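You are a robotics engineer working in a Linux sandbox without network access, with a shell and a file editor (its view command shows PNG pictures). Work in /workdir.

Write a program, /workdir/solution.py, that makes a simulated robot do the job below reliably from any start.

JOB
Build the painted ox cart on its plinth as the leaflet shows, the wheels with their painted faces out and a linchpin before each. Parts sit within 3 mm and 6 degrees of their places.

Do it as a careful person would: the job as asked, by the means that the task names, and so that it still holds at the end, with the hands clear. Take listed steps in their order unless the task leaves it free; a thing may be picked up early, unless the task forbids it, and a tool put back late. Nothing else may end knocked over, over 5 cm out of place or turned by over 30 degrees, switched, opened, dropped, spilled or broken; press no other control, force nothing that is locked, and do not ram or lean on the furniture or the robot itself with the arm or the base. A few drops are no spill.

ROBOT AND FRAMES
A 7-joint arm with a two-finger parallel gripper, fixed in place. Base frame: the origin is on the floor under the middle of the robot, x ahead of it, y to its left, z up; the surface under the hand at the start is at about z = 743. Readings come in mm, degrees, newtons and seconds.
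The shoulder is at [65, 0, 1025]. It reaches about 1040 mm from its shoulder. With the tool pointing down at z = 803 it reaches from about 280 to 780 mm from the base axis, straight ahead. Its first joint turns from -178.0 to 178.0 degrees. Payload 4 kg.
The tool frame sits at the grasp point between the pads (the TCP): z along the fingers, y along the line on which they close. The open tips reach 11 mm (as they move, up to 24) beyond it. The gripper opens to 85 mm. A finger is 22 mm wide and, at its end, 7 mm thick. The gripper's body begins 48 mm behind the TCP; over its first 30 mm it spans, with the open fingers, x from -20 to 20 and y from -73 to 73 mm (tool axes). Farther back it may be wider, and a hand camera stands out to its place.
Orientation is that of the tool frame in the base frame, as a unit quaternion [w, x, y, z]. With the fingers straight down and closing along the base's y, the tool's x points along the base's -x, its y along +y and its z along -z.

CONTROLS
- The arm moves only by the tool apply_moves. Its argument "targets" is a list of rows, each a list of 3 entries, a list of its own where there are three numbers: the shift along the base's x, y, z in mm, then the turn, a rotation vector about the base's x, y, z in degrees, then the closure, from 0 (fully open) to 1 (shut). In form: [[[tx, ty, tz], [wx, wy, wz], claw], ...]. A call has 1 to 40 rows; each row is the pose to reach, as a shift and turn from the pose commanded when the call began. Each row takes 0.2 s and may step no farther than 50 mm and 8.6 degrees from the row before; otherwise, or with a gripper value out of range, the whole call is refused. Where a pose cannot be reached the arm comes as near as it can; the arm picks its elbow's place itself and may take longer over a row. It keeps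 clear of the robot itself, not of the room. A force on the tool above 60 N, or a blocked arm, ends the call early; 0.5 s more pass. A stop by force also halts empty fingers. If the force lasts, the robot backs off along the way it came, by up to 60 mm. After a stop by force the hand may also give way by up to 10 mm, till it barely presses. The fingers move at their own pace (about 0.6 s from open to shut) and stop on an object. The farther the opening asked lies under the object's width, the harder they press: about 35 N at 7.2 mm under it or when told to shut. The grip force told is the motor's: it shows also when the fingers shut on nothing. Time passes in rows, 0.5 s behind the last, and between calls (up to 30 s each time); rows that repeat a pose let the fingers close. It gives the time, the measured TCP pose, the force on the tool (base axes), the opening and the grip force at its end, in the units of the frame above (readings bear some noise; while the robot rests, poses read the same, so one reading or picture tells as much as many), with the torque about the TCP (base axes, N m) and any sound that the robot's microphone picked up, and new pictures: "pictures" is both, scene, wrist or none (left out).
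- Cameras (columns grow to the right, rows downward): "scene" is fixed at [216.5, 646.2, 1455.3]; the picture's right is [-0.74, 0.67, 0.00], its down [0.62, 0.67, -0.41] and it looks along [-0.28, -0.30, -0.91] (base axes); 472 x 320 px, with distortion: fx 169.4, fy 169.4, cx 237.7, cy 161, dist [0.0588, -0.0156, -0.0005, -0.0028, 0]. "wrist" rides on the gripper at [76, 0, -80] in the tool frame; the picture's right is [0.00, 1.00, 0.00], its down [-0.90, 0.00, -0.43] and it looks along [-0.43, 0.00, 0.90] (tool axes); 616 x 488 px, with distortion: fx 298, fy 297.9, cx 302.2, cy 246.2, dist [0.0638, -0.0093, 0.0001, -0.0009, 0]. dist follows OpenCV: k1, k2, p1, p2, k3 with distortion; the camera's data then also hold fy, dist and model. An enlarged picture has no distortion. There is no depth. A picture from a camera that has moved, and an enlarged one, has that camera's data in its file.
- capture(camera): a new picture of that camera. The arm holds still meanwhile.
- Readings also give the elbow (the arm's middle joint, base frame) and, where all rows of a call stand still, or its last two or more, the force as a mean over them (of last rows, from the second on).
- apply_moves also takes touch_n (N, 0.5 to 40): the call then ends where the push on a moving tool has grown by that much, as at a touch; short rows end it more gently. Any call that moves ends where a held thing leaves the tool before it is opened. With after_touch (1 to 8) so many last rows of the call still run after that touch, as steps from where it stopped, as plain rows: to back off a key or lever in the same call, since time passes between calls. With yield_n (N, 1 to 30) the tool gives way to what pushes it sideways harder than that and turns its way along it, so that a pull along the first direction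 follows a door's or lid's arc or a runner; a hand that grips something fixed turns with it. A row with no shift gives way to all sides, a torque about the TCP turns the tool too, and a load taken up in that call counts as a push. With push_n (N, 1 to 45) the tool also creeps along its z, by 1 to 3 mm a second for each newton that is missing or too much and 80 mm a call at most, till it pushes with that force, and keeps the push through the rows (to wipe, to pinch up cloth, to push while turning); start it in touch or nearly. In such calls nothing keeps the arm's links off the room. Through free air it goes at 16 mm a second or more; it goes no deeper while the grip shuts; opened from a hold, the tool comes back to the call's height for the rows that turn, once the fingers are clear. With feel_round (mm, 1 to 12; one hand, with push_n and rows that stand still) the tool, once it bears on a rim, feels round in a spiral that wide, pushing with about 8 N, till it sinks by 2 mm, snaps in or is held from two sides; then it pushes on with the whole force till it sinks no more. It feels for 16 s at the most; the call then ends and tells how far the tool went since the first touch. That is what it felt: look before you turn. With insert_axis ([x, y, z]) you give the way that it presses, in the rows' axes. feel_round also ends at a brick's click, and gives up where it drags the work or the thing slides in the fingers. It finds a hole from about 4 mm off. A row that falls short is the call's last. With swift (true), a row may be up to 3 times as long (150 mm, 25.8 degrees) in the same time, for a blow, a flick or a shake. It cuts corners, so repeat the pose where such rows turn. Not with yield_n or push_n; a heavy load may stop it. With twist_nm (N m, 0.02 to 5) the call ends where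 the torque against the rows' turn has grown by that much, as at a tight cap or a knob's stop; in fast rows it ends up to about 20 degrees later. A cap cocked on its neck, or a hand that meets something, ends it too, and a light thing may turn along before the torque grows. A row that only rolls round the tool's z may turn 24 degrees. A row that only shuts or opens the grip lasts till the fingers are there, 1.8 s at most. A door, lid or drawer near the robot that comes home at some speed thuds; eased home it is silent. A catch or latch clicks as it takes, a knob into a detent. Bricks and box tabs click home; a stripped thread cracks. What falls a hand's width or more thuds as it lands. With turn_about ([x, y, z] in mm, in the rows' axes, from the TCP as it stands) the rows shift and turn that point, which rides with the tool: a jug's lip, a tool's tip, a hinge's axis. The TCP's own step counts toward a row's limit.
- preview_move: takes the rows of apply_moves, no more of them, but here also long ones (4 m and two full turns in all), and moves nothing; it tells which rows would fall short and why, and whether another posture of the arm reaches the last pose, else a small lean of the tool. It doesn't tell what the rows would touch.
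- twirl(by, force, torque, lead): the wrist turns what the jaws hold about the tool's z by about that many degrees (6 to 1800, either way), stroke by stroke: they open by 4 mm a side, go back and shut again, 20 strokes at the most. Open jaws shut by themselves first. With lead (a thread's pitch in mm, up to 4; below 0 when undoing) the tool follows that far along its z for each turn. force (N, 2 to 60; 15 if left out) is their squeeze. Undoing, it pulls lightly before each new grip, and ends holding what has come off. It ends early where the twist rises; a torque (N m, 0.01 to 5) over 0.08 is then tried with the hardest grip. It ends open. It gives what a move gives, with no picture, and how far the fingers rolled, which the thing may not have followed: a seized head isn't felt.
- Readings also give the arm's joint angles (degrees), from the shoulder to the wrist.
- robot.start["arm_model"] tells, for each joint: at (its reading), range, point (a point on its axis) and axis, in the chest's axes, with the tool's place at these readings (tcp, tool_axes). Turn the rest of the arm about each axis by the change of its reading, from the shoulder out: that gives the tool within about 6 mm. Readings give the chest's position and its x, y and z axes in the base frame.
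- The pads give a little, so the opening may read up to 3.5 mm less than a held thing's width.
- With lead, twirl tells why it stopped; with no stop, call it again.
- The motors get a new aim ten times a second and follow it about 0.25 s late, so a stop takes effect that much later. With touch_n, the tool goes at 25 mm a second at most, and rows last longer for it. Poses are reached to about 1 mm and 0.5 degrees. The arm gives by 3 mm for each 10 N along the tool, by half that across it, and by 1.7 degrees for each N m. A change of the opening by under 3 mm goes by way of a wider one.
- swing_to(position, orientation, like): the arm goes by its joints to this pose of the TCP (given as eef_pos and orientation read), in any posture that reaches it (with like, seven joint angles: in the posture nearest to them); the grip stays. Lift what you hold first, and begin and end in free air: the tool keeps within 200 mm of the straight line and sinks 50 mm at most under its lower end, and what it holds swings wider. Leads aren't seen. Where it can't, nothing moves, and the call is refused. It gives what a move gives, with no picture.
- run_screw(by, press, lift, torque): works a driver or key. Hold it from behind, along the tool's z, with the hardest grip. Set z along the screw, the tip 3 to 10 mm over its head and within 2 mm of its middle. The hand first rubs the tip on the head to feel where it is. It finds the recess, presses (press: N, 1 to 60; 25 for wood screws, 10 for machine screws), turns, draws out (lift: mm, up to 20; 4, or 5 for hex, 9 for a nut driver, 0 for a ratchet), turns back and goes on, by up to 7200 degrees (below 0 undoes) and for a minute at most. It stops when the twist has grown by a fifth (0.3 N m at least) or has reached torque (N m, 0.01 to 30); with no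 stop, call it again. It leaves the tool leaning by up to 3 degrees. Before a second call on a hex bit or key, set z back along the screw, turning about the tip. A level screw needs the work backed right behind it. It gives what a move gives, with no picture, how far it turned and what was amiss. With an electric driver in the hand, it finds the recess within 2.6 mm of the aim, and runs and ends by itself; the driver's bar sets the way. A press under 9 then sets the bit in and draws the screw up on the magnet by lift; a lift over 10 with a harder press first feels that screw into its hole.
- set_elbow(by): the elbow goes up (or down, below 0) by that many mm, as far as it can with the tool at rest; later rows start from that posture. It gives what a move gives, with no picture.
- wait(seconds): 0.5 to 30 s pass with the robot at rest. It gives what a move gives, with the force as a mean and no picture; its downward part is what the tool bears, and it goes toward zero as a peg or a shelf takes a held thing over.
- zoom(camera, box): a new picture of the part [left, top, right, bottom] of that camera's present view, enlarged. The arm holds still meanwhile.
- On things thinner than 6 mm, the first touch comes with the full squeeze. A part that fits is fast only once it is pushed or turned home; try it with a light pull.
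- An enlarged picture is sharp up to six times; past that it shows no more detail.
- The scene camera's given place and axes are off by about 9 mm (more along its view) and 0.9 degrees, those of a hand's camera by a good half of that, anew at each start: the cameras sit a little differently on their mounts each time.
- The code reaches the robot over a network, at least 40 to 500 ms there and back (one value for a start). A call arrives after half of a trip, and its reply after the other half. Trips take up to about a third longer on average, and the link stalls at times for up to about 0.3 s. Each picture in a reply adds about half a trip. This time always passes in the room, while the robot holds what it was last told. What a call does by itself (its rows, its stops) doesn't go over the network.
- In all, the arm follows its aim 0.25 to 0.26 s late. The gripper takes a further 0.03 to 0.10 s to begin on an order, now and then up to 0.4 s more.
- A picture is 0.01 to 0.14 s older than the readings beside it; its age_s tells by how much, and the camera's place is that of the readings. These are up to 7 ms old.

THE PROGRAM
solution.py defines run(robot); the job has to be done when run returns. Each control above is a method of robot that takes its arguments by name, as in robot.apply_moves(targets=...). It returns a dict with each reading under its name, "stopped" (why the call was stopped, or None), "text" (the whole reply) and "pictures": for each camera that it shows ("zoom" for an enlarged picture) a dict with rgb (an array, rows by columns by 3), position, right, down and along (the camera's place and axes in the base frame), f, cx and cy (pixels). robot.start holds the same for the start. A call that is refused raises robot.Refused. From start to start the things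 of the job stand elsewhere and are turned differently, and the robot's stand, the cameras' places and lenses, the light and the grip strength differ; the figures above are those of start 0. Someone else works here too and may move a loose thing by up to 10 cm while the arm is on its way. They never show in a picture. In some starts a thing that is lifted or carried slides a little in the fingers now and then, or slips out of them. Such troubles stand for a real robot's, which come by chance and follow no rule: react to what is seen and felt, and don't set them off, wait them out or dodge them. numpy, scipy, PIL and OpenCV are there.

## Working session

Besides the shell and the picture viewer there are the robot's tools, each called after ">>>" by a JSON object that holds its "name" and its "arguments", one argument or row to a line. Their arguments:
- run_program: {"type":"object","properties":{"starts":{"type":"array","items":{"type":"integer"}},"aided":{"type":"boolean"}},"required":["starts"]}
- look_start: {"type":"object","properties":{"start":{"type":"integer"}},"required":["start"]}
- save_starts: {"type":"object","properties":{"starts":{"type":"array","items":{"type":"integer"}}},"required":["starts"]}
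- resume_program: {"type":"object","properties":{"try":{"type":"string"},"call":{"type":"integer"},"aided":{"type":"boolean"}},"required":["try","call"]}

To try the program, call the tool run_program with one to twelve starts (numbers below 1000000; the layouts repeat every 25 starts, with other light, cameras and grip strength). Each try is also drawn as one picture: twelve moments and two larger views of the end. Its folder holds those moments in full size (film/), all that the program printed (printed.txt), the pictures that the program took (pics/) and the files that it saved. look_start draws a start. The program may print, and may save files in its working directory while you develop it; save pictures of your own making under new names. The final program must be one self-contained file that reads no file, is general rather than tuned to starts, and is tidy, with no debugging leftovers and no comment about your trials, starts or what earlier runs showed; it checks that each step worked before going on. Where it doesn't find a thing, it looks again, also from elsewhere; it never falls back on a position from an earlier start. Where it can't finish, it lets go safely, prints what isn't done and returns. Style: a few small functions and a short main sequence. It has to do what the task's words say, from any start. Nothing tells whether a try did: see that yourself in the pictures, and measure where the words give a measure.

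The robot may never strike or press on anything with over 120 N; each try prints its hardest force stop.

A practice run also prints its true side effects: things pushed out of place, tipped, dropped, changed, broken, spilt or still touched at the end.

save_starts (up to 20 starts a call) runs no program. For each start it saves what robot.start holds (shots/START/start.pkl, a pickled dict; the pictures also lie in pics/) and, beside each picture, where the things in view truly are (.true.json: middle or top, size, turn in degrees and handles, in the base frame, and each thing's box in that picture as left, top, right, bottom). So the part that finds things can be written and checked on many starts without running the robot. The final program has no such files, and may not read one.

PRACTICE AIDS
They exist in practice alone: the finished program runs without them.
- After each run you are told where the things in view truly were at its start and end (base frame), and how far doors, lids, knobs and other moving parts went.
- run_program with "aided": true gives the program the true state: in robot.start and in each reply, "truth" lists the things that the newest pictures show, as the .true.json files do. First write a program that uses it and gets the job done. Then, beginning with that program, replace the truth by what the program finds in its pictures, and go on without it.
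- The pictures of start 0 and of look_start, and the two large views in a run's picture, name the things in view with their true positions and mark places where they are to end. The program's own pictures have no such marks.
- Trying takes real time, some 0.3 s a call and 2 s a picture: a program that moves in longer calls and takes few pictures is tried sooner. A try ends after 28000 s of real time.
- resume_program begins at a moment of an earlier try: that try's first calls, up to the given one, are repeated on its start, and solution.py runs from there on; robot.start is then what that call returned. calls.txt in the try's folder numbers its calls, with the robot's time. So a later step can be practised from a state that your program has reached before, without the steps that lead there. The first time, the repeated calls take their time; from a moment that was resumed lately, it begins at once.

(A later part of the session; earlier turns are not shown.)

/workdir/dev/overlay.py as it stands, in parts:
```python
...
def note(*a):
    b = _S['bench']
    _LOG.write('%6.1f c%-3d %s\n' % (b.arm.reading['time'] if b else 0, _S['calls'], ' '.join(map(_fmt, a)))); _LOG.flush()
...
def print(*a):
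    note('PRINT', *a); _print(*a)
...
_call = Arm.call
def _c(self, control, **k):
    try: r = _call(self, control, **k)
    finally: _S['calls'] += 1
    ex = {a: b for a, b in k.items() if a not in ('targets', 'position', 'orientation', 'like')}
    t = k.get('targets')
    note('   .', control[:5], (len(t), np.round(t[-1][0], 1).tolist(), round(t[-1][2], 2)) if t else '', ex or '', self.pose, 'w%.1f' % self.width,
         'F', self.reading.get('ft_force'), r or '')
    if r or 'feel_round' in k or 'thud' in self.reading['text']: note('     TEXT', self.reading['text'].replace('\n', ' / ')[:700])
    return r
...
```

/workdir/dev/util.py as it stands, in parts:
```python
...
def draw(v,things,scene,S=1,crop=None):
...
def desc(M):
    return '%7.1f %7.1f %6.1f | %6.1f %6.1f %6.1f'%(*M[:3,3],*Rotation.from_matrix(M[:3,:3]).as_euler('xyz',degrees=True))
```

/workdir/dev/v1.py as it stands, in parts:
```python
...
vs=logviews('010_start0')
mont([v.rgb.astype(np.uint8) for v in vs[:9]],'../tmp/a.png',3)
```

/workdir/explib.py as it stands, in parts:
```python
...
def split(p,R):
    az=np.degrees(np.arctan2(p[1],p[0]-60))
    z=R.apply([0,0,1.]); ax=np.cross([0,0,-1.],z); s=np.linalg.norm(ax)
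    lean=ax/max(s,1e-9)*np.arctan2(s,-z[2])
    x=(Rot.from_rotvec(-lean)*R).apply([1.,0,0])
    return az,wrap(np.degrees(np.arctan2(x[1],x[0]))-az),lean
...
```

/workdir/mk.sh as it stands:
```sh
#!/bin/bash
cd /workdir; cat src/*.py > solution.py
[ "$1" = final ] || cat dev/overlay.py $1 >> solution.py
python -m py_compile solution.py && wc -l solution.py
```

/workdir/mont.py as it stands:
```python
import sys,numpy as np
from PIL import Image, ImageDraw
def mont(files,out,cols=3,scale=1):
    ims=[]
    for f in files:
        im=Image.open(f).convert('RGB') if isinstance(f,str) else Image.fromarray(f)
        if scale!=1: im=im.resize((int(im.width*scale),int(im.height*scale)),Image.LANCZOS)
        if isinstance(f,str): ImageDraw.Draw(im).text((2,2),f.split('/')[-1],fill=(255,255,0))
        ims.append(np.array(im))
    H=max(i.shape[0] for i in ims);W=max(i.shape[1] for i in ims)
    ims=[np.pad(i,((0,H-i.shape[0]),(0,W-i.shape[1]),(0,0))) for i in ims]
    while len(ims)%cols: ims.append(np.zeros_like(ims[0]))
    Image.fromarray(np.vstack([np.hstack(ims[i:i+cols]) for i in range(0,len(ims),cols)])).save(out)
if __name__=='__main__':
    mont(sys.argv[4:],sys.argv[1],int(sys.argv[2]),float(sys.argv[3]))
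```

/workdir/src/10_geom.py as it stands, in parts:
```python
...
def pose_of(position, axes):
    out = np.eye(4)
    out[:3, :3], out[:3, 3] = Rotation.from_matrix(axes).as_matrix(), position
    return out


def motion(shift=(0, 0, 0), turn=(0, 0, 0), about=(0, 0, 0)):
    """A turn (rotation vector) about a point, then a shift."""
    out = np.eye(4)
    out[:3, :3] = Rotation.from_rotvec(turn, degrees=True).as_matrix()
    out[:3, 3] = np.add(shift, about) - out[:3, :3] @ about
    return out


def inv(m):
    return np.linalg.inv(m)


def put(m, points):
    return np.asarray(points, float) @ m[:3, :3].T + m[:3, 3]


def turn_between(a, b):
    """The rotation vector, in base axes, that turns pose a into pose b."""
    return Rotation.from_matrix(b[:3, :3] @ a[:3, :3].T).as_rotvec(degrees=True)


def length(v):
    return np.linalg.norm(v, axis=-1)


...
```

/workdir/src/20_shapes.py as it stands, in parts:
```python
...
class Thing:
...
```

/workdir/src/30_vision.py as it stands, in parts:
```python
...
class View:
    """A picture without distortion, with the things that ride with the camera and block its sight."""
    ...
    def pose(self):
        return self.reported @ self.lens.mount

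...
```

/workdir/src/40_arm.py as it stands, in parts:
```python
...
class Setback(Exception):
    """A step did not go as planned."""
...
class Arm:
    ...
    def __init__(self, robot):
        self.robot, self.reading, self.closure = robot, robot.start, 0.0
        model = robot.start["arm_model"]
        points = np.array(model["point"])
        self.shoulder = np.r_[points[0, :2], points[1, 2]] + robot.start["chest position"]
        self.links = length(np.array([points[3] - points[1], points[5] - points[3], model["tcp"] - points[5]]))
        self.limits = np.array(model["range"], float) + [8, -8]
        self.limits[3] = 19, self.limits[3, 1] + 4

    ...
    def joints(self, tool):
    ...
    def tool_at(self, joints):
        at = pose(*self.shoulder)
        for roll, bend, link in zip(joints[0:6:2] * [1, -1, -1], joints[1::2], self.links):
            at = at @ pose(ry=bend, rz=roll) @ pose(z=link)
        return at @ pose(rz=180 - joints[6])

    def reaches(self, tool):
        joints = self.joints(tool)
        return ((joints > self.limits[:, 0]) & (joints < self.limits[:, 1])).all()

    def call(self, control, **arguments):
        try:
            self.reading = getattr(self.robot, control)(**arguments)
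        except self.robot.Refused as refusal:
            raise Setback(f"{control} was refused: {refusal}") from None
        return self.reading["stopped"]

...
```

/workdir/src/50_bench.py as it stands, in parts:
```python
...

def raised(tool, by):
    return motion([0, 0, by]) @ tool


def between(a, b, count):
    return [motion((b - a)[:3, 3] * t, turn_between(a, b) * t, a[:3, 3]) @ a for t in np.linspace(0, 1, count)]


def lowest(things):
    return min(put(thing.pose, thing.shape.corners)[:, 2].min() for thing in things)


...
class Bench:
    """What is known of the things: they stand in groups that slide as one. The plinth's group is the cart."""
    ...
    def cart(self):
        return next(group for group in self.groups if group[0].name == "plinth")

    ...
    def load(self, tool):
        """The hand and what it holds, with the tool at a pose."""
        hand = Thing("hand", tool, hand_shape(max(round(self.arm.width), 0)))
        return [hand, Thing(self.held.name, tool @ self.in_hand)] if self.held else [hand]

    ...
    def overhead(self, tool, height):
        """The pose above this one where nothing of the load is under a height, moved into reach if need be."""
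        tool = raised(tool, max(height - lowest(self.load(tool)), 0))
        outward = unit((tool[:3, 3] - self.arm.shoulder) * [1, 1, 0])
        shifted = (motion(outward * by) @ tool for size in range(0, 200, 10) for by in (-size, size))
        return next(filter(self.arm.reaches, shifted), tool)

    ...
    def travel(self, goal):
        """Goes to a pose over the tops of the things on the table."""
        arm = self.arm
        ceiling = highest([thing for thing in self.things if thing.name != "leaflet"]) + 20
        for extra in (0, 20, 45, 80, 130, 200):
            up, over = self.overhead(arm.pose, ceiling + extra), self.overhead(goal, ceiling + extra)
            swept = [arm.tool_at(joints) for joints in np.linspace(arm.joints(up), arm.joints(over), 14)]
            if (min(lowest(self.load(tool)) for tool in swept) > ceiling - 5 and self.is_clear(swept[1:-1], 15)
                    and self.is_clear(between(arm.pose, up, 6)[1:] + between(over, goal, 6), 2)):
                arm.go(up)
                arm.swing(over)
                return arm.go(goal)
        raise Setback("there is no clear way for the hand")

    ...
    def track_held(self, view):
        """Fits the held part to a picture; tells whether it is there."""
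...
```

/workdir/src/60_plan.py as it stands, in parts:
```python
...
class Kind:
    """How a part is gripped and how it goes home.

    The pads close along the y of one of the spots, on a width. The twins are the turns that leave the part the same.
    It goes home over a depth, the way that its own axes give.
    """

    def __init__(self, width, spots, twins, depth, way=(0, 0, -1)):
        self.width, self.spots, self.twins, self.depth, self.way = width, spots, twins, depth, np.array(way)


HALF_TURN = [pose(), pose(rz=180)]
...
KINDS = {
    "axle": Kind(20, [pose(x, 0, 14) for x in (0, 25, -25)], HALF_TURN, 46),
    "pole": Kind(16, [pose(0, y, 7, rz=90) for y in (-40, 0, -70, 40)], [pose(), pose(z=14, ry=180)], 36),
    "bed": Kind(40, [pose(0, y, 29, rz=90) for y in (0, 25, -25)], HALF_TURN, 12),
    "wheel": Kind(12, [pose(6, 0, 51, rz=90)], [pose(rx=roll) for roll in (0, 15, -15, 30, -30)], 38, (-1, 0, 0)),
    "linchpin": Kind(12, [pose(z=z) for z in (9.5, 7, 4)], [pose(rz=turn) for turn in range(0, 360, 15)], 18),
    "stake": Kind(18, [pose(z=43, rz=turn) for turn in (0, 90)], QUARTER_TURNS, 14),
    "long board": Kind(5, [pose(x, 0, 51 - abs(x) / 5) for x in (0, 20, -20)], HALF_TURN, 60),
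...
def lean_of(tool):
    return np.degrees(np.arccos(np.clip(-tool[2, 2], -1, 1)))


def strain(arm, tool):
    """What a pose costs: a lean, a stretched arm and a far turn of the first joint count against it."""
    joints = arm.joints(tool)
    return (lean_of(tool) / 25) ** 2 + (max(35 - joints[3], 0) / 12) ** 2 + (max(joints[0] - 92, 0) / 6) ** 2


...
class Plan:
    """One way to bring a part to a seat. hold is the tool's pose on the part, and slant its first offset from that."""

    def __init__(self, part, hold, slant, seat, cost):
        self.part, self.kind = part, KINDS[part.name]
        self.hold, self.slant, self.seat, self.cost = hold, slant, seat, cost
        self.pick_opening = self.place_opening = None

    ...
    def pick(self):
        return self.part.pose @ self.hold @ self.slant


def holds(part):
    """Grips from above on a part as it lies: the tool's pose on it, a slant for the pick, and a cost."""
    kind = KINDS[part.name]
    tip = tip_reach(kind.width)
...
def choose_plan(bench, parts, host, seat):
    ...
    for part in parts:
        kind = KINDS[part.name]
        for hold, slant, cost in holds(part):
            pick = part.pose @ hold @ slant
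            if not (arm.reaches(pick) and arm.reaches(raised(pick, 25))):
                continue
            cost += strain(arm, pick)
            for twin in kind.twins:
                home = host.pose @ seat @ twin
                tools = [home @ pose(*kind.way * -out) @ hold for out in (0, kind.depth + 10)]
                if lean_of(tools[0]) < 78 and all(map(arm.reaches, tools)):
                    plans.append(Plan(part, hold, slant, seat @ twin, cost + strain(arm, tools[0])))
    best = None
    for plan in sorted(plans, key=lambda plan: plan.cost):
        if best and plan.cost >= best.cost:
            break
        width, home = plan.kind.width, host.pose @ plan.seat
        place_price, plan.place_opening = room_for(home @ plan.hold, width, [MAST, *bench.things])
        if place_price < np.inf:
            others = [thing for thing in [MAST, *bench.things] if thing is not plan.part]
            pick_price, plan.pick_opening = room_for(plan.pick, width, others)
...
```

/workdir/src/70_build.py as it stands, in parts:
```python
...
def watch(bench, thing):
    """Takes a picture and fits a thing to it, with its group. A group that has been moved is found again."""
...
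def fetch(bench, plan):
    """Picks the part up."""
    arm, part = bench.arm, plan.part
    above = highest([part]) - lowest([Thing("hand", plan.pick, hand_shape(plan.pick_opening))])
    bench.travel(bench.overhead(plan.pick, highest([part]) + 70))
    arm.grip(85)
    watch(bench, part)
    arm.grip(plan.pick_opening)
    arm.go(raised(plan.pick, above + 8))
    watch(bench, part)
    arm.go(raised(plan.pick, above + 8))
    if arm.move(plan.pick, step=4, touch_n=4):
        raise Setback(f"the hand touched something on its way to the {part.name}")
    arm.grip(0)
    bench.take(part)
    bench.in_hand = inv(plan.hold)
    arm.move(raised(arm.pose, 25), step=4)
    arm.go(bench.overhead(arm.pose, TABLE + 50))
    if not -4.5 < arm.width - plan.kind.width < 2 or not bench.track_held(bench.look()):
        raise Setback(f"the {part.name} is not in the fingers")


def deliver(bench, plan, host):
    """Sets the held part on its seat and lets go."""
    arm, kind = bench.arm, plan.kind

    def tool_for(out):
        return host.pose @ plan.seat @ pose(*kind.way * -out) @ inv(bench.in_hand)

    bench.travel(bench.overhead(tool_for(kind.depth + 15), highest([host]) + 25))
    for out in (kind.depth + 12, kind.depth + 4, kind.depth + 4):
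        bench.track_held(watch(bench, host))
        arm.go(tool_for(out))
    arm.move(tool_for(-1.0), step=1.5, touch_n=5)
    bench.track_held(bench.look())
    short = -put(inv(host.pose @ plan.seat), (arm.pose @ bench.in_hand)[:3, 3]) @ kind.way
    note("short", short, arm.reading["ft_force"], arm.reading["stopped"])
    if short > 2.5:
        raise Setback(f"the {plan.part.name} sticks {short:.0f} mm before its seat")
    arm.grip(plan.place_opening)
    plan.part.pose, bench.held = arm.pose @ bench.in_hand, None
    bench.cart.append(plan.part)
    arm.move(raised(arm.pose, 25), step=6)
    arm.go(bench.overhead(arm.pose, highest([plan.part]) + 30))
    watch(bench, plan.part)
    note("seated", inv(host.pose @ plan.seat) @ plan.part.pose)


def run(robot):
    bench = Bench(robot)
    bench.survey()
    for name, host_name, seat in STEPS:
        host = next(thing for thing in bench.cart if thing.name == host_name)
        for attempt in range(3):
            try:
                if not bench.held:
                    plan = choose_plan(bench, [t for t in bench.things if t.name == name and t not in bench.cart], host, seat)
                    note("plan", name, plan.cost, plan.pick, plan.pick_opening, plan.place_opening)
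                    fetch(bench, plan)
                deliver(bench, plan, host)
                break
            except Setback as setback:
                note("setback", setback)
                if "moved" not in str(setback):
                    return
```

```bash
cd /workdir; ls runs | tail -1; cut -c1-200 runs/$(ls runs | tail -1)/log.txt
```

```text
015_start15
 118.8 c0   [-25.1, 63.8, -1.6, 18.7, 20.2, 87.8, 99.3] [-24.74  63.92   0.    18.4   18.78  87.99  99.4 ]
 120.7 c1      . swing   [689.7 -400.4 962.3 | -179.1 21.0 93.9] w20.1 F [-0.6, 0.5, -1.0] 
 120.7 c1   ok [0, 0, 0, 0, 0, 0, 20] [-25.3, 64.5, -3.1, 17.3, 21.7, 88.8, 119.2]
 122.6 c2      . swing   [749.7 -284.6 962.9 | 173.3 20.0 82.7] w20.1 F [-1.4, -0.5, 0.2] 
 122.6 c2   ok [10, 0, 0, 0, 0, 0, 0] [-15.1, 64.0, -2.0, 18.2, 20.6, 88.2, 99.4]
 123.9 c3      . swing   [652.8 -383.2 964.8 | 178.3 19.3 74.1] w20.1 F [-0.1, -0.3, 0.0] 
 123.9 c3   ok [0, -5, 0, 10, 0, 0, 0] [-25.1, 58.7, -1.1, 28.8, 19.8, 87.7, 99.1]
 125.3 c4      . swing   [611.2 -363.8 966.5 | -176.6 18.4 76.1] w20.1 F [0.8, 0.7, -0.1] 
 125.3 c4   ok [0, -10, 0, 20, 0, 0, 0] [-25.4, 53.7, -1.5, 38.9, 19.9, 87.7, 99.2]
 127.0 c5      . swing   [702.6 -153.1 967.1 | -176.6 18.6 95.9] w20.1 F [-0.5, -0.6, -0.6] 
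 127.0 c5   ok [20, -10, 0, 20, 0, 0, 0] [-4.9, 53.6, -0.3, 39.0, 19.1, 87.5, 99.2]
 130.6 c6      . apply (14, [-142.6, 3.1, 32.9], 1.0)  [560.5 -151.0 999.4 | -179.8 -0.2 29.9] w20.1 F [-0.9, 0.3, -0.2] 
 130.6 c6   [-14.2, 31.1, 4.9, 72.9, -2.8, 76.1, 49.0]
 130.6 c6   zero 1
 131.4 c7      . apply (1, [0.0, 0.0, 0.0], 1.0)  [560.6 -150.1 999.8 | -179.8 -0.2 30.0] w20.1 F [-0.1, 0.8, -0.1] 
 132.4 c8      . apply (1, [0.0, 0.0, 0.0], 1.0)  [560.6 -150.1 999.7 | -179.8 -0.2 30.0] w20.1 F [-0.6, -0.3, -0.3] 
 133.3 c9      . apply (1, [0.0, 0.0, 0.0], 1.0)  [560.6 -150.1 999.7 | -179.8 -0.2 30.0] w20.1 F [-0.7, -0.4, -0.3] 
 134.1 c10     . apply (1, [0.0, 0.0, 0.0], 1.0)  [560.6 -150.1 999.7 | -179.8 -0.2 30.0] w20.1 F [-0.1, 0.3, -0.9] 
 135.0 c11     . apply (1, [0.0, 0.0, 0.0], 1.0)  [560.6 -150.1 999.7 | -179.8 -0.2 30.0] w20.1 F [0.6, -0.5, -0.1] 
 136.0 c12     . apply (1, [0.0, 0.0, 0.0], 1.0)  [560.6 -150.1 999.7 | -179.8 -0.2 30.0] w20.1 F [0.0, 0.1, 0.0] 
 136.0 c12  zero 4
 137.5 c13     . apply (4, [0.0, 0.0, 0.0], 1.0)  [560.6 -150.1 999.7 | -179.8 -0.2 30.0] w20.1 F [1.0, 0.2, -0.7] 
 139.0 c14     . apply (4, [0.0, 0.0, 0.0], 1.0)  [560.6 -150.1 999.7 | -179.8 -0.2 30.0] w20.1 F [-0.2, -0.3, -0.1] 
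 140.5 c15     . apply (4, [0.0, 0.0, 0.0], 1.0)  [560.6 -150.1 999.7 | -179.8 -0.2 30.0] w20.1 F [-0.2, 0.2, -0.4] 
 142.0 c16     . apply (4, [0.0, 0.0, 0.0], 1.0)  [560.6 -150.1 999.7 | -179.8 -0.2 30.0] w20.1 F [-0.7, 1.3, -2.0] 
 143.5 c17     . apply (4, [0.0, 0.0, 0.0], 1.0)  [560.6 -150.1 999.7 | -179.8 -0.2 30.0] w20.1 F [-0.1, 0.1, -0.9] 
 144.9 c18     . apply (4, [0.0, 0.0, 0.0], 1.0)  [560.6 -150.1 999.7 | -179.8 -0.2 30.0] w20.1 F [0.0, 0.6, 0.3] 
 144.9 c18  wait
 146.6 c19     . wait  {'seconds': 1} [560.6 -150.1 999.7 | -179.8 -0.2 30.0] w20.1 F [-0.1, 0.0, 0.2] 
 148.3 c20     . wait  {'seconds': 1} [560.6 -150.1 999.7 | -179.8 -0.2 30.0] w20.1 F [-0.2, 0.4, -1.2] 
 150.0 c21     . wait  {'seconds': 1} [560.6 -150.1 999.7 | -179.8 -0.2 30.0] w20.1 F [0.0, -0.4, 0.5] 
 150.0 c21  down 3
 151.3 c22     . apply (3, [0.0, 0.0, -3.0], 1.0)  [560.6 -149.8 996.8 | -179.8 -0.2 30.0] w20.1 F [0.2, 0.2, -0.7] 
 152.6 c23     . apply (3, [0.0, 0.0, -3.0], 1.0)  [560.4 -149.9 994.2 | -179.8 -0.2 30.0] w20.1 F [-0.4, 0.1, -0.5] 
 153.9 c24     . apply (3, [0.0, 0.0, -3.0], 1.0)  [560.1 -150.3 990.3 | -179.8 -0.2 30.0] w20.1 F [0.4, 0.4, -0.7] 
 155.1 c25     . apply (3, [0.0, 0.0, -3.0], 1.0)  [560.0 -150.2 987.2 | -179.8 -0.2 30.0] w20.1 F [0.1, 0.1, -1.1] 
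 156.4 c26     . apply (3, [0.0, 0.0, -3.0], 1.0)  [560.1 -150.4 984.7 | -179.8 -0.2 30.0] w20.1 F [-0.2, -0.4, -0.3] 
 157.7 c27     . apply (3, [0.0, 0.0, -3.0], 1.0)  [560.1 -149.9 981.7 | -179.8 -0.2 30.0] w20.1 F [0.5, -0.3, -0.3] 
 159.0 c28     . apply (3, [0.0, 0.0, -3.0], 1.0)  [560.2 -150.0 978.7 | -179.8 -0.2 30.0] w20.1 F [0.0, -0.1, -0.1] 
 160.3 c29     . apply (3, [0.0, 0.0, -3.0], 1.0)  [560.3 -150.7 976.8 | -179.8 -0.2 30.0] w20.1 F [-0.5, -0.7, 0.3] 
 160.3 c29  down 3 touch
 161.6 c30     . apply (3, [0.0, 0.0, -3.0], 1.0) {'touch_n': 4} [560.2 -150.1 972.8 | -179.8 -0.2 30.0] w20.1 F [0.3, -0.7, -0.1] 
 162.9 c31     . apply (3, [0.0, 0.0, -3.0], 1.0) {'touch_n': 4} [560.3 -150.0 969.5 | -179.8 -0.1 30.0] w20.1 F [0.4, 0.1, 0.8] 
 164.2 c32     . apply (3, [0.0, 0.0, -3.0], 1.0) {'touch_n': 4} [560.4 -150.1 967.1 | -179.8 -0.1 30.0] w20.1 F [-0.2, -0.6, -0.9] 
 165.4 c33     . apply (3, [0.0, 0.0, -3.0], 1.0) {'touch_n': 4} [560.5 -150.3 963.8 | -179.8 -0.1 30.0] w20.1 F [-0.6, -0.2, -0.3] 
 166.7 c34     . apply (3, [0.0, 0.0, -3.0], 1.0) {'touch_n': 4} [559.7 -150.1 960.7 | -179.8 -0.1 30.0] w20.1 F [-0.3, 0.4, -0.5] 
 168.0 c35     . apply (3, [0.0, 0.0, -3.0], 1.0) {'touch_n': 4} [561.2 -150.9 958.3 | -179.8 -0.1 30.0] w20.1 F [-0.1, -0.8, 0.4] 
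 169.3 c36     . apply (3, [0.0, 0.0, -3.0], 1.0) {'touch_n': 4} [559.7 -150.7 954.3 | -179.8 -0.1 30.0] w20.1 F [0.2, 0.4, -0.6] 
 170.6 c37     . apply (3, [0.0, 0.0, -3.0], 1.0) {'touch_n': 4} [560.9 -150.3 951.9 | -179.8 -0.1 30.0] w20.1 F [-0.2, 0.1, 0.0] 
 170.6 c37  up 10 
 173.3 c38     . apply (10, [0.0, 0.0, 10.0], 1.0)  [560.5 -150.5 962.2 | -179.8 -0.1 30.0] w20.1 F [0.5, -1.1, -0.1] 
 176.1 c39     . apply (10, [0.0, 0.0, 10.0], 1.0)  [560.3 -150.5 971.2 | -179.8 -0.1 30.0] w20.1 F [0.1, -0.5, 0.1] 
 178.7 c40     . apply (10, [0.0, 0.0, 10.0], 1.0)  [560.0 -150.8 982.1 | -179.8 -0.1 30.0] w20.1 F [1.4, 0.2, 0.0] 
 181.4 c41     . apply (10, [0.0, 0.0, 10.0], 1.0)  [560.6 -150.3 991.8 | -179.8 -0.1 30.0] w20.1 F [0.0, -0.1, -0.6] 
 184.1 c42     . apply (10, [0.0, 0.0, 10.0], 1.0)  [560.2 -150.3 1001.6 | -179.8 -0.1 30.0] w20.1 F [-0.4, 0.1, 0.1] 
 184.1 c42  x .3 
 185.0 c43     . apply (1, [0.3, 0.0, 0.0], 1.0)  [560.1 -150.3 1001.4 | -179.8 -0.1 30.0] w20.1 F [-0.4, 1.0, 0.3] 
 185.9 c44     . apply (1, [0.3, 0.0, 0.0], 1.0)  [560.1 -150.3 1001.4 | -179.8 -0.1 30.0] w20.1 F [-0.5, 0.7, 0.1] 
 186.8 c45     . apply (1, [0.3, 0.0, 0.0], 1.0)  [561.4 -150.1 1001.2 | -179.8 -0.1 30.0] w20.1 F [-0.8, -0.6, -0.4] 
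 187.7 c46     . apply (1, [0.3, 0.0, 0.0], 1.0)  [561.2 -150.1 1001.1 | -179.8 -0.1 30.0] w20.1 F [-0.6, -0.3, -0.6] 
 188.5 c47     . apply (1, [0.3, 0.0, 0.0], 1.0)  [561.2 -150.1 1001.1 | -179.8 -0.1 30.0] w20.1 F [-0.1, 0.3, -0.1] 
 189.4 c48     . apply (1, [0.3, 0.0, 0.0], 1.0)  [562.5 -150.2 1002.2 | -179.8 -0.1 30.0] w20.1 F [0.1, 0.1, -0.5] 
 190.3 c49     . apply (1, [0.3, 0.0, 0.0], 1.0)  [562.3 -150.2 1001.8 | -179.8 -0.1 30.0] w20.1 F [-0.9, 0.5, -0.8] 
 191.4 c50     . apply (1, [0.3, 0.0, 0.0], 1.0)  [562.4 -150.2 1001.9 | -179.8 -0.1 30.0] w20.1 F [0.2, 0.8, -0.5] 
```

```bash
cd /workdir/dev; cat >> util.py <<'E'
def loadrec(run):
    d=sorted(glob.glob(f'/workdir/runs/{run}*'))[0]
    return pickle.load(open(d+'/rec.pkl','rb'))
class FakeRobot: start=pickle.load(open('/workdir/shots/0/start.pkl','rb'))
def bench_at(r):
    b=Bench(FakeRobot); b.groups=[[Thing(*t) for t in g] for g in r['groups']]; b.lens.mount=r['mount']; b.lens.gains=r['gains']
    b.arm.reading=dict(b.arm.reading); b.arm.reading.update(eef_pos=r['tool'][:3,3],orientation=np.roll(Rotation.from_matrix(r['tool'][:3,:3]).as_quat(),1),gripper_width=r['width'])
    if r['held']: b.held=Thing(r['held'],r['tool']@r['in_hand']); b.in_hand=r['in_hand']
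    return b
def view_at(r,b=None):
    b=b or bench_at(r); p=dict(r['pic']); p['rgb']=cv2.imdecode(p['rgb'],1); return View(p,b.lens,b.load(r['tool']))
E
cat > v3.py <<'E'
from util import *
R=loadrec('014'); r=R[11]; b=bench_at(r)
for tw in HALF_TURN:
    t=b.cart[0].pose@pose(z=67.6+61)@tw@inv(b.in_hand); print(desc(t),b.arm.joints(t),b.arm.reaches(t))
print(b.arm.joints(r['tool']))
E
python v3.py; grep -rn "refused\|no way" ../runs/0*/printed.txt | cut -c1-250 | head -20
```

```text
  586.1   -74.5  902.7 |  180.0   20.0  -83.8 [-18.49  42.73   0.    73.76 -18.96  73.06 -58.22] True
  584.8   -62.7  902.7 |  180.0   20.0   96.2 [ 4.74 36.51  0.   86.08 23.48 59.1  78.98] True
[-25.11  74.05   0.    20.81  19.27  75.84  95.67]
../runs/006_start2/printed.txt:41:    raise Refused(got["refused"])
../runs/009_start2/printed.txt:4:refused it found no way there; nothing moved
../runs/010_start1/printed.txt:13:    raise Setback(f"{control} was refused: {refusal}") from None
../runs/010_start1/printed.txt:14:<run_path>.Setback: swing_to was refused: it found no way there; nothing moved
../runs/010_start7/printed.txt:13:    raise Setback(f"{control} was refused: {refusal}") from None
../runs/010_start7/printed.txt:14:<run_path>.Setback: swing_to was refused: it found no way there; nothing moved
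../runs/011_start1/printed.txt:13:    raise Setback(f"{control} was refused: {refusal}") from None
../runs/011_start1/printed.txt:14:<run_path>.Setback: swing_to was refused: it found no way there; nothing moved
../runs/011_start7/printed.txt:13:    raise Setback(f"{control} was refused: {refusal}") from None
../runs/011_start7/printed.txt:14:<run_path>.Setback: swing_to was refused: it found no way there; nothing moved
../runs/011_start8/printed.txt:13:    raise Setback(f"{control} was refused: {refusal}") from None
../runs/011_start8/printed.txt:14:<run_path>.Setback: swing_to was refused: it found no way there; nothing moved
../runs/012_start1/printed.txt:6:90 swing_to was refused: it found no way there; nothing moved
../runs/012_start1/printed.txt:7:95 swing_to was refused: it found no way there; nothing moved
../runs/012_start1/printed.txt:8:100 swing_to was refused: it found no way there; nothing moved
../runs/012_start1/printed.txt:9:110 swing_to was refused: it found no way there; nothing moved
../runs/012_start1/printed.txt:15:105 swing_to was refused: it found no way there; nothing moved
../runs/012_start1/printed.txt:16:110 swing_to was refused: it found no way there; nothing moved
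../runs/012_start1/printed.txt:17:(480, -100, 1150) swing_to was refused: it found no way there; nothing moved
../runs/012_start1/printed.txt:18:(480, -100, 1150) swing_to was refused: it found no way there; nothing moved
```

```bash
cd /workdir; python - <<'E'
p='/workdir/src/40_arm.py'; s=open(p).read()
a=s.index('    def call(self'); 
s=s[:a]+'''    def call(self, control, aim, **arguments):
        """Runs a control that is to end at the pose aim; tells why it stopped early, if it did."""
        self.reading = getattr(self.robot, control)(**arguments)
        arrived = length((aim - self.pose)[:3, 3]) < 2 and length(turn_between(aim, self.pose)) < 1.5
        self.aim = aim if arrived and not self.reading["stopped"] else self.pose
        return self.reading["stopped"]

    def follow(self, tools, **options):
        rows = [[(tool - self.aim)[:3, 3].tolist(), turn_between(self.aim, tool).tolist(), self.closure]
                for tool in tools]
        return self.call("apply_moves", tools[-1], targets=rows, **options)

    def move(self, tool, step=20.0, **options):
        """Goes straight to a pose in rows of about step mm; tells why it stopped early, if it did."""
        count = max(length((tool - self.aim)[:3, 3]) / step, length(turn_between(self.aim, tool)) / 5)
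        return self.follow(between(self.aim, tool, min(int(count) + 2, 41))[1:], **options) if count > 0.01 else None

    def go(self, tool, step=20.0):
        """Goes straight to a pose through free air."""
        if self.move(tool, step):
            raise Setback(f"a move was stopped: {self.reading['stopped']}")

    def swing(self, tool):
        """Goes to a pose by the joints, in legs that stay near their chords; in rows where a swing is refused."""
        start, end = np.array(self.reading["joint angles"]), self.joints(tool)
        stops = np.linspace(start, end, int(length((end - start) * [1, 0.7, 0.7, 0.7, 0.6, 0.6, 0.4]) / 70) + 2)
        for first, last in zip(stops, stops[1:]):
            via = self.tool_at(last)
            turn = np.roll(Rotation.from_matrix(via[:3, :3]).as_quat(), 1)
            try:
                self.call("swing_to", via, position=via[:3, 3].tolist(), orientation=turn.tolist(), like=last.tolist())
            except self.robot.Refused:
                path = [self.tool_at(joints) for joints in np.linspace(first, last, 40)]
                self.follow(path if length(last - first) > 60 else path[1::2])
            if self.reading["stopped"]:
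                raise Setback(f"a swing was stopped: {self.reading['stopped']}")

    def grip(self, width):
        closure = float(np.clip(1 - width / 85, 0, 1))
        if closure != self.closure:
            self.closure = closure
            self.follow([self.aim] * 2)

    def shifted_to(self, tool, point):
        """The aim that, with no turn, brings a point of the tool's frame where it would be at a pose."""
        return pose_of(put(tool, point) - self.pose[:3, :3] @ point, self.aim[:3, :3])


'''
s=s.replace('''        model = robot.start["arm_model"]
''','''        self.aim, model = self.pose, robot.start["arm_model"]
''')
open(p,'w').write(s)

p='/workdir/src/50_bench.py'; s=open(p).read()
a=s.index('def raised'); b=s.index('def lowest')
blk=s[a:b]; s=s[:a]+s[b:]
s=s.replace('self.overhead(arm.pose, ceiling','self.overhead(arm.aim, ceiling').replace('between(arm.pose, up','between(arm.aim, up')
open(p,'w').write(s)
p='/workdir/src/10_geom.py'; s=open(p).read()
s=s.replace('def length(v)',blk+'def length(v)'); open(p,'w').write(s)

p='/workdir/src/60_plan.py'; s=open(p).read()
s=s.replace('''    It goes home over a depth, the way that its own axes give.
''','''    It goes home over a depth, the way that its own axes give, and first meets its seat at the point lead.
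''').replace('''depth, way=(0, 0, -1)):
        self.width, self.spots, self.twins, self.depth, self.way = width, spots, twins, depth, np.array(way)
''','''depth, way=(0, 0, -1), lead=(0, 0, 0)):
        self.width, self.spots, self.twins = width, spots, twins
        self.depth, self.way, self.lead = depth, np.array(way), np.array(lead)
''').replace('[pose(), pose(z=14, ry=180)], 36)','[pose(), pose(z=14, ry=180)], 36,\n                 lead=(0, -127.5, 7))').replace('range(0, 360, 15)], 18)','range(0, 360, 15)], 18,\n                     lead=(0, 0, -16))').replace('QUARTER_TURNS, 14)','QUARTER_TURNS, 14, lead=(0, 0, -14))')
open(p,'w').write(s)

p='/workdir/src/70_build.py'; s=open(p).read()
s=s.replace('''    for out in (kind.depth + 12, kind.depth + 4, kind.depth + 4):
        bench.track_held(watch(bench, host))
        arm.go(tool_for(out))
    arm.move(tool_for(-1.0), step=1.5, touch_n=5)
''','''    for out in (kind.depth + 12, kind.depth + 6):
        bench.track_held(watch(bench, host))
        arm.go(tool_for(out))
    bench.track_held(watch(bench, host))
    lead = put(bench.in_hand, kind.lead)
    arm.go(arm.shifted_to(tool_for(kind.depth + 3), lead))
    arm.move(arm.shifted_to(tool_for(-1.5), lead), step=1.5, touch_n=6)
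''').replace('raised(arm.pose, 25)','raised(arm.aim, 25)').replace('overhead(arm.pose','overhead(arm.aim')
s=s.replace('"moved" not in','"been moved" not in')
s=s.replace("plan.kind.way * -out","XX")
s=s.replace("return host.pose @ plan.seat @ pose(*kind.way * -out) @ inv(bench.in_hand)","return host.pose @ plan.backed(out) @ inv(bench.in_hand)")
s=s.replace("short = -put(inv(host.pose @ plan.seat), (arm.pose @ bench.in_hand)[:3, 3]) @ kind.way","short = (put(host.pose @ plan.seat, kind.lead) - put(arm.pose @ bench.in_hand, kind.lead)) @ host.pose[:3, :3] @ plan.way")
open(p,'w').write(s)

p='/workdir/src/60_plan.py'; s=open(p).read()
s=s.replace('''    def __init__(self, part, hold, slant, seat, cost):
        self.part, self.kind = part, KINDS[part.name]
        self.hold, self.slant, self.seat, self.cost = hold, slant, seat, cost
''','''    def __init__(self, part, hold, slant, seat, twin, cost):
        self.part, self.kind = part, KINDS[part.name]
        self.hold, self.slant, self.cost = hold, slant, cost
        self.seat, self.way = seat @ twin, seat[:3, :3] @ self.kind.way
''').replace('''        return self.part.pose @ self.hold @ self.slant
''','''        return self.part.pose @ self.hold @ self.slant

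    def backed(self, by):
        """The part's pose on the host at a distance before its seat."""
        return motion(-by * self.way) @ self.seat
''').replace('''                home = host.pose @ seat @ twin
                tools = [home @ pose(*kind.way * -out) @ hold for out in (0, kind.depth + 10)]
                if lean_of(tools[0]) < 78 and all(map(arm.reaches, tools)):
                    plans.append(Plan(part, hold, slant, seat @ twin, cost + strain(arm, tools[0])))
''','''                plan = Plan(part, hold, slant, seat, twin, cost)
                home = host.pose @ plan.seat @ hold
                if lean_of(home) < 78 and arm.reaches(home) and arm.reaches(host.pose @ plan.backed(kind.depth + 12) @ hold):
                    plan.cost += strain(arm, home)
                    plans.append(plan)
''')
open(p,'w').write(s)

p='/workdir/dev/overlay.py'; s=open(p).read()
s=s.replace('''def _c(self, control, **k):
    try: r = _call(self, control, **k)
''','''def _c(self, control, aim, **k):
    try: r = _call(self, control, aim, **k)
    except self.robot.Refused as e:
        note('   REFUSED', control, str(e)[:150], aim, np.round(k.get('like', []))); raise
''').replace("self.pose, 'w%.1f'","self.pose, 'e', (self.pose - aim)[:3, 3].round(1), 'w%.1f'")
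open(p,'w').write(s)
E
./mk.sh
```

```text
1116 solution.py
```

>>> {"name": "run_program", "arguments": {
  "starts": [15],
  "aided": true
}}

```text
start 15: the program ran to its end; ended at 214 s after 103 calls; force stops 0; side effects: ox bed is still touched; picture: runs/016_start15/film.png
truly, at the start (base frame, mm): cart plinth middle [508.0, -76.0, 805.0], turned -84.0 degrees; cart axle middle [715.0, -422.0, 760.0], turned 73.0 degrees; cart pole middle [427.0, -210.0, 750.0], turned -92.0 degrees; cart bed middle [465.0, -496.0, 768.0], turned -47.0 degrees; cart wheel middle [350.0, 78.0, 804.0], turned 90.0 degrees; cart wheel middle [413.0, -336.0, 804.0], turned 103.0 degrees; linchpin middle [339.0, 140.0, 749.0], turned -152.0 degrees; linchpin middle [711.0, 168.0, 749.0], turned 167.0 degrees; grooved stake middle [309.0, 301.0, 796.0], turned -79.0 degrees; grooved stake middle [357.0, 311.0, 796.0], turned -79.0 degrees; grooved stake middle [319.0, 254.0, 796.0], turned -79.0 degrees; grooved stake middle [366.0, 264.0, 796.0], turned -79.0 degrees; long cart board middle [562.0, 239.0, 778.0], turned -97.0 degrees; short cart board middle [475.0, 249.0, 778.0], turned -97.0 degrees; long cart board middle [606.0, 234.0, 778.0], turned -97.0 degrees; short cart board middle [518.0, 244.0, 778.0], turned -97.0 degrees
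truly, at the end (base frame, mm): cart plinth middle [508.0, -76.0, 805.0], turned -84.0 degrees; cart axle middle [585.0, -68.0, 827.0], turned -84.0 degrees; cart pole middle [503.0, -77.0, 850.0], turned -84.0 degrees; cart bed middle [585.0, -69.0, 883.0], turned 96.0 degrees; cart wheel middle [350.0, 78.0, 804.0], turned 90.0 degrees; cart wheel middle [413.0, -336.0, 804.0], turned 103.0 degrees; linchpin middle [339.0, 140.0, 749.0], turned -152.0 degrees; linchpin middle [711.0, 168.0, 749.0], turned 167.0 degrees; grooved stake middle [309.0, 301.0, 796.0], turned -79.0 degrees; grooved stake middle [357.0, 311.0, 796.0], turned -79.0 degrees; grooved stake middle [319.0, 254.0, 796.0], turned -79.0 degrees; grooved stake middle [366.0, 264.0, 796.0], turned -79.0 degrees; long cart board middle [562.0, 239.0, 778.0], turned -97.0 degrees; short cart board middle [475.0, 249.0, 778.0], turned -97.0 degrees; long cart board middle [606.0, 234.0, 778.0], turned -97.0 degrees; short cart board middle [518.0, 244.0, 778.0], turned -97.0 degrees
```

```bash
cd /workdir; d=runs/$(ls runs | tail -1); grep -v "search\| \. \|look" $d/log.txt | cut -c1-200 | tail -n +3; tail -12 $d/log.txt | cut -c1-400
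```

```text
  56.5 c21  plan axle 7.56 [714.6 -416.0 773.9 | 173.0 20.0 72.6] 36 36
  90.2 c25       fit 10 axle 1 q 0.99 n 213 [-0.41 -0.13 -0.03  0.    0.   -0.12]
  94.1 c28       fit 11 axle 1 q 0.92 n 250 [-0.02 -0.17 -0.04  0.    0.   -0.08]
 103.5 c34       fit 12 axle 1 q 0.89 n 209 [-0.07 -0.07 -0.66 -0.2  -0.16 -0.15]
 106.1 c35     REFUSED swing_to it found no way there; nothing moved [658.2 -238.5 948.6 | 179.6 -0.4 -2.4] [-22.  51.  -0.  44.   1.  84.  19.]
 121.3 c40       fit 13 plinth 1 q 0.98 n 176 [-0.23  0.16  0.09  0.    0.    0.1 ]
 121.3 c40       fit 13 axle 1 q 0.87 n 210 [ 1.83  0.09  1.69 -0.02 -0.44  0.14]
 122.7 c42       fit 14 plinth 1 q 0.99 n 169 [-0.32 -0.31  0.08  0.    0.   -0.03]
 122.7 c42       fit 14 axle 1 q 0.89 n 210 [ 0.05  0.05  0.39 -0.08  0.21  0.07]
 124.0 c44       fit 15 plinth 1 q 0.99 n 166 [ 0.08 -0.09 -0.    0.    0.    0.01]
 124.0 c44       fit 15 axle 1 q 0.89 n 217 [ 0.08  0.27 -0.19  0.01  0.01  0.1 ]
 132.8 c47       fit 16 axle 1 q 0.94 n 192 [-0.13 -0.06 -0.01  0.01 -0.23 -0.17]
 132.8 c47  short -0.92 [-0.3, -0.2, 0.2] None
 137.2 c51       fit 17 plinth 2 q 0.89 n 361 [ 0.13  0.46  0.01  0.    0.   -0.04]
 137.2 c51       fit 17 axle 1 q 0.92 n 168 [ 0.04 -0.29 -0.13 -0.09 -0.02  0.02]
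 137.2 c51  seated [-0.3 -0.2 -1.1 | -0.2 0.1 0.0]
 137.2 c51  plan pole 0.40 [387.3 -209.8 769.3 | 180.0 0.0 -1.7] 26 32
 146.9 c56       fit 18 pole 1 q 1.00 n 195 [ 0.31 -0.23  0.02  0.    0.   -0.01]
 150.3 c59       fit 19 pole 1 q 1.00 n 200 [-0.24 -0.   -0.02  0.    0.   -0.01]
 158.3 c65       fit 20 pole 1 q 0.84 n 155 [-0.01  0.66 -0.09 -0.42 -0.97  0.03]
 162.2 c68       fit 21 plinth 2 q 0.96 n 285 [-0.01 -0.35 -0.08  0.    0.   -0.04]
 162.2 c68       fit 21 plinth 1 q 0.94 n 193 [ 0.   -0.1  -0.08  0.06 -0.03 -0.08]
 162.2 c68       fit 21 pole 1 q 0.85 n 163 [-0.01  0.15  1.52 -0.1   0.33 -0.06]
 163.4 c70       fit 22 plinth 2 q 0.93 n 251 [-0.11  0.14  0.01  0.    0.    0.02]
 163.4 c70       fit 22 plinth 1 q 0.90 n 200 [-0.03 -0.06  0.04  0.04 -0.02 -0.04]
 163.4 c70       fit 22 pole 1 q 0.94 n 155 [-0.02 -0.1   0.61  0.08  1.27 -0.2 ]
 164.8 c72       fit 23 plinth 2 q 0.92 n 251 [0.05 0.06 0.01 0.   0.   0.03]
 164.8 c72       fit 23 plinth 1 q 0.90 n 196 [-0.02 -0.02 -0.    0.02  0.02  0.01]
 164.8 c72       fit 23 pole 1 q 0.94 n 158 [-0.   -0.02  0.18  0.02  0.36  0.05]
 172.4 c74       TEXT time: 172.4 / eef_pos: [464.5, -81.6, 862.6] / orientation: [-0.003, 0.999, 0.05, 0.004] / ft_force: [2.0, 0.7, 0.0] / ft_torque: [0.0, -0.15, 0.02] / gripper_width: 16.1 / grasp
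 172.4 c75       fit 24 pole 1 q 0.94 n 155 [-0.06  0.13 -1.33 -0.1   2.43  0.05]
 172.4 c75  short -1.09 [2.0, 0.7, 0.0] stopped in row 27: the force on the tool changed by as much as was asked; the commanded pose now lies on the row's line, as far along as the tool got
 176.8 c79       fit 25 plinth 3 q 0.91 n 469 [ 0.21  0.54 -0.    0.    0.   -0.1 ]
 176.8 c79       fit 25 pole 1 q 0.99 n 194 [-0.05  0.07  0.08 -0.01  0.01 -0.01]
 176.8 c79  seated [0.8 1.2 6.3 | 2.8 -0.4 -0.2]
 176.8 c79  plan bed 0.00 [464.9 -497.4 786.8 | 180.0 0.0 -137.2] 56 56
 187.3 c84       fit 26 bed 1 q 0.97 n 372 [-0.42  0.42 -0.07  0.    0.   -0.11]
 190.6 c87       fit 27 bed 1 q 0.89 n 415 [-0.03  0.36 -0.06  0.    0.   -0.01]
 199.1 c93       fit 28 bed 1 q 0.88 n 359 [ 0.09 -0.15  0.28  0.28 -0.07  0.21]
 207.1 c96       fit 29 plinth 3 q 0.83 n 9 [-0.39 -0.78 -0.    0.    0.   -0.12]
 207.1 c96       fit 29 plinth 1 q 0.00 n 0 [0. 0. 0. 0. 0. 0.]
 207.1 c96       fit 29 bed 1 q 0.84 n 359 [-0.96  0.46  0.38 -0.58 -0.02 -0.03]
 208.6 c98       fit 30 plinth 3 q 0.95 n 33 [ 0.4   0.15 -0.07  0.    0.    0.13]
 208.6 c98       fit 30 plinth 1 q 0.00 n 0 [0. 0. 0. 0. 0. 0.]
 208.6 c98       fit 30 bed 1 q 0.86 n 360 [ 0.21  0.12 -0.38  0.1   0.04  0.03]
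 210.1 c100      fit 31 plinth 3 q 0.96 n 41 [-0.1  -0.15 -0.06  0.    0.   -0.03]
 210.1 c100      fit 31 plinth 1 q 0.00 n 0 [0. 0. 0. 0. 0. 0.]
 210.1 c100      fit 31 bed 1 q 0.86 n 362 [-0.07  0.13  0.53 -0.    0.02 -0.02]
 213.4 c102      TEXT time: 213.4 / eef_pos: [586.0, -69.2, 901.6] / orientation: [-0.002, 0.999, 0.053, 0.001] / ft_force: [0.4, 0.3, -0.1] / ft_torque: [-0.04, 0.02, 0.0] / gripper_width: 40.0 / gra
 213.4 c103      fit 32 bed 1 q 0.84 n 360 [-0.08  0.12 -0.33 -0.04 -0.05 -0.  ]
 213.4 c103 short 12.42 [0.4, 0.3, -0.1] stopped in row 6: the force on the tool changed by as much as was asked; the commanded pose now lies on the row's line, as far along as the tool got
 213.4 c103 setback the bed sticks 12 mm before its seat
 213.4 c103 cpu 38.93
 210.1 c100   look 31
 210.1 c100      fit 31 plinth 3 q 0.96 n 41 [-0.1  -0.15 -0.06  0.    0.   -0.03]
 210.1 c100      fit 31 plinth 1 q 0.00 n 0 [0. 0. 0. 0. 0. 0.]
 210.1 c100      fit 31 bed 1 q 0.86 n 362 [-0.07  0.13  0.53 -0.    0.02 -0.02]
 211.5 c101    . apply (1, [-0.1, 0.0, -2.5], 1.0)  [586.6 -69.2 904.6 | -179.8 -0.2 6.1] e [ 0.8 -0.6  0.1] w40.0 F [0.4, 0.4, -1.3] 
 213.4 c102    . apply (11, [-0.1, 0.0, -16.5], 1.0) {'touch_n': 6} [586.0 -69.2 901.6 | -179.8 -0.1 6.1] e [ 0.3 -0.6 13.6] w40.0 F [0.4, 0.3, -0.1] stopped in row 6: the force on the tool changed by as much as was asked; the commanded pose now lies on the row's line, as far along as the tool got
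 213.4 c102      TEXT time: 213.4 / eef_pos: [586.0, -69.2, 901.6] / orientation: [-0.002, 0.999, 0.053, 0.001] / ft_force: [0.4, 0.3, -0.1] / ft_torque: [-0.04, 0.02, 0.0] / gripper_width: 40.0 / grasp_force: 42.5 / joint angles: [-7.9, 37.1, -0.2, 81.3, -0.1, 61.5, 13.8] / elbow: [311.8, -40.5, 1360.0] / joints allow a turn about the tool's z of: [230.0, -200.0] / chest position: [0.1, -0.1, 102
 213.4 c103   look 32
 213.4 c103      fit 32 bed 1 q 0.84 n 360 [-0.08  0.12 -0.33 -0.04 -0.05 -0.  ]
 213.4 c103 short 12.42 [0.4, 0.3, -0.1] stopped in row 6: the force on the tool changed by as much as was asked; the commanded pose now lies on the row's line, as far along as the tool got
 213.4 c103 setback the bed sticks 12 mm before its seat
 213.4 c103 cpu 38.93
```

```bash
cd /workdir/dev; cat > show.py <<'E'
from util import *
R=loadrec(sys.argv[1]); ims=[]; raw='raw' in sys.argv
for n in map(int,sys.argv[2].split(',')):
    r=R[n-1]; b=bench_at(r); v=view_at(r,b); th=b.things
    for things,q in r['fits']:
        for name,P in things:
            c=[t for t in th+v.riders if t.name==name]
            if c: min(c,key=lambda t:length((t.pose-P)[:3,3])).pose=P
    im=draw(v,[] if raw else [t for t in th+v.riders[1:] if t.name!='leaflet'],th,int(sys.argv[4]) if len(sys.argv)>4 else 1)
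    cv2.putText(im,str(n),(5,20),0,.7,(255,255,0),2); ims.append(im)
mont(ims,'../tmp/a.png',int(sys.argv[3]) if len(sys.argv)>3 else 3)
E
python show.py 016 15,16,17,23,24,25,28,29,31
```

```text
(no output)
```

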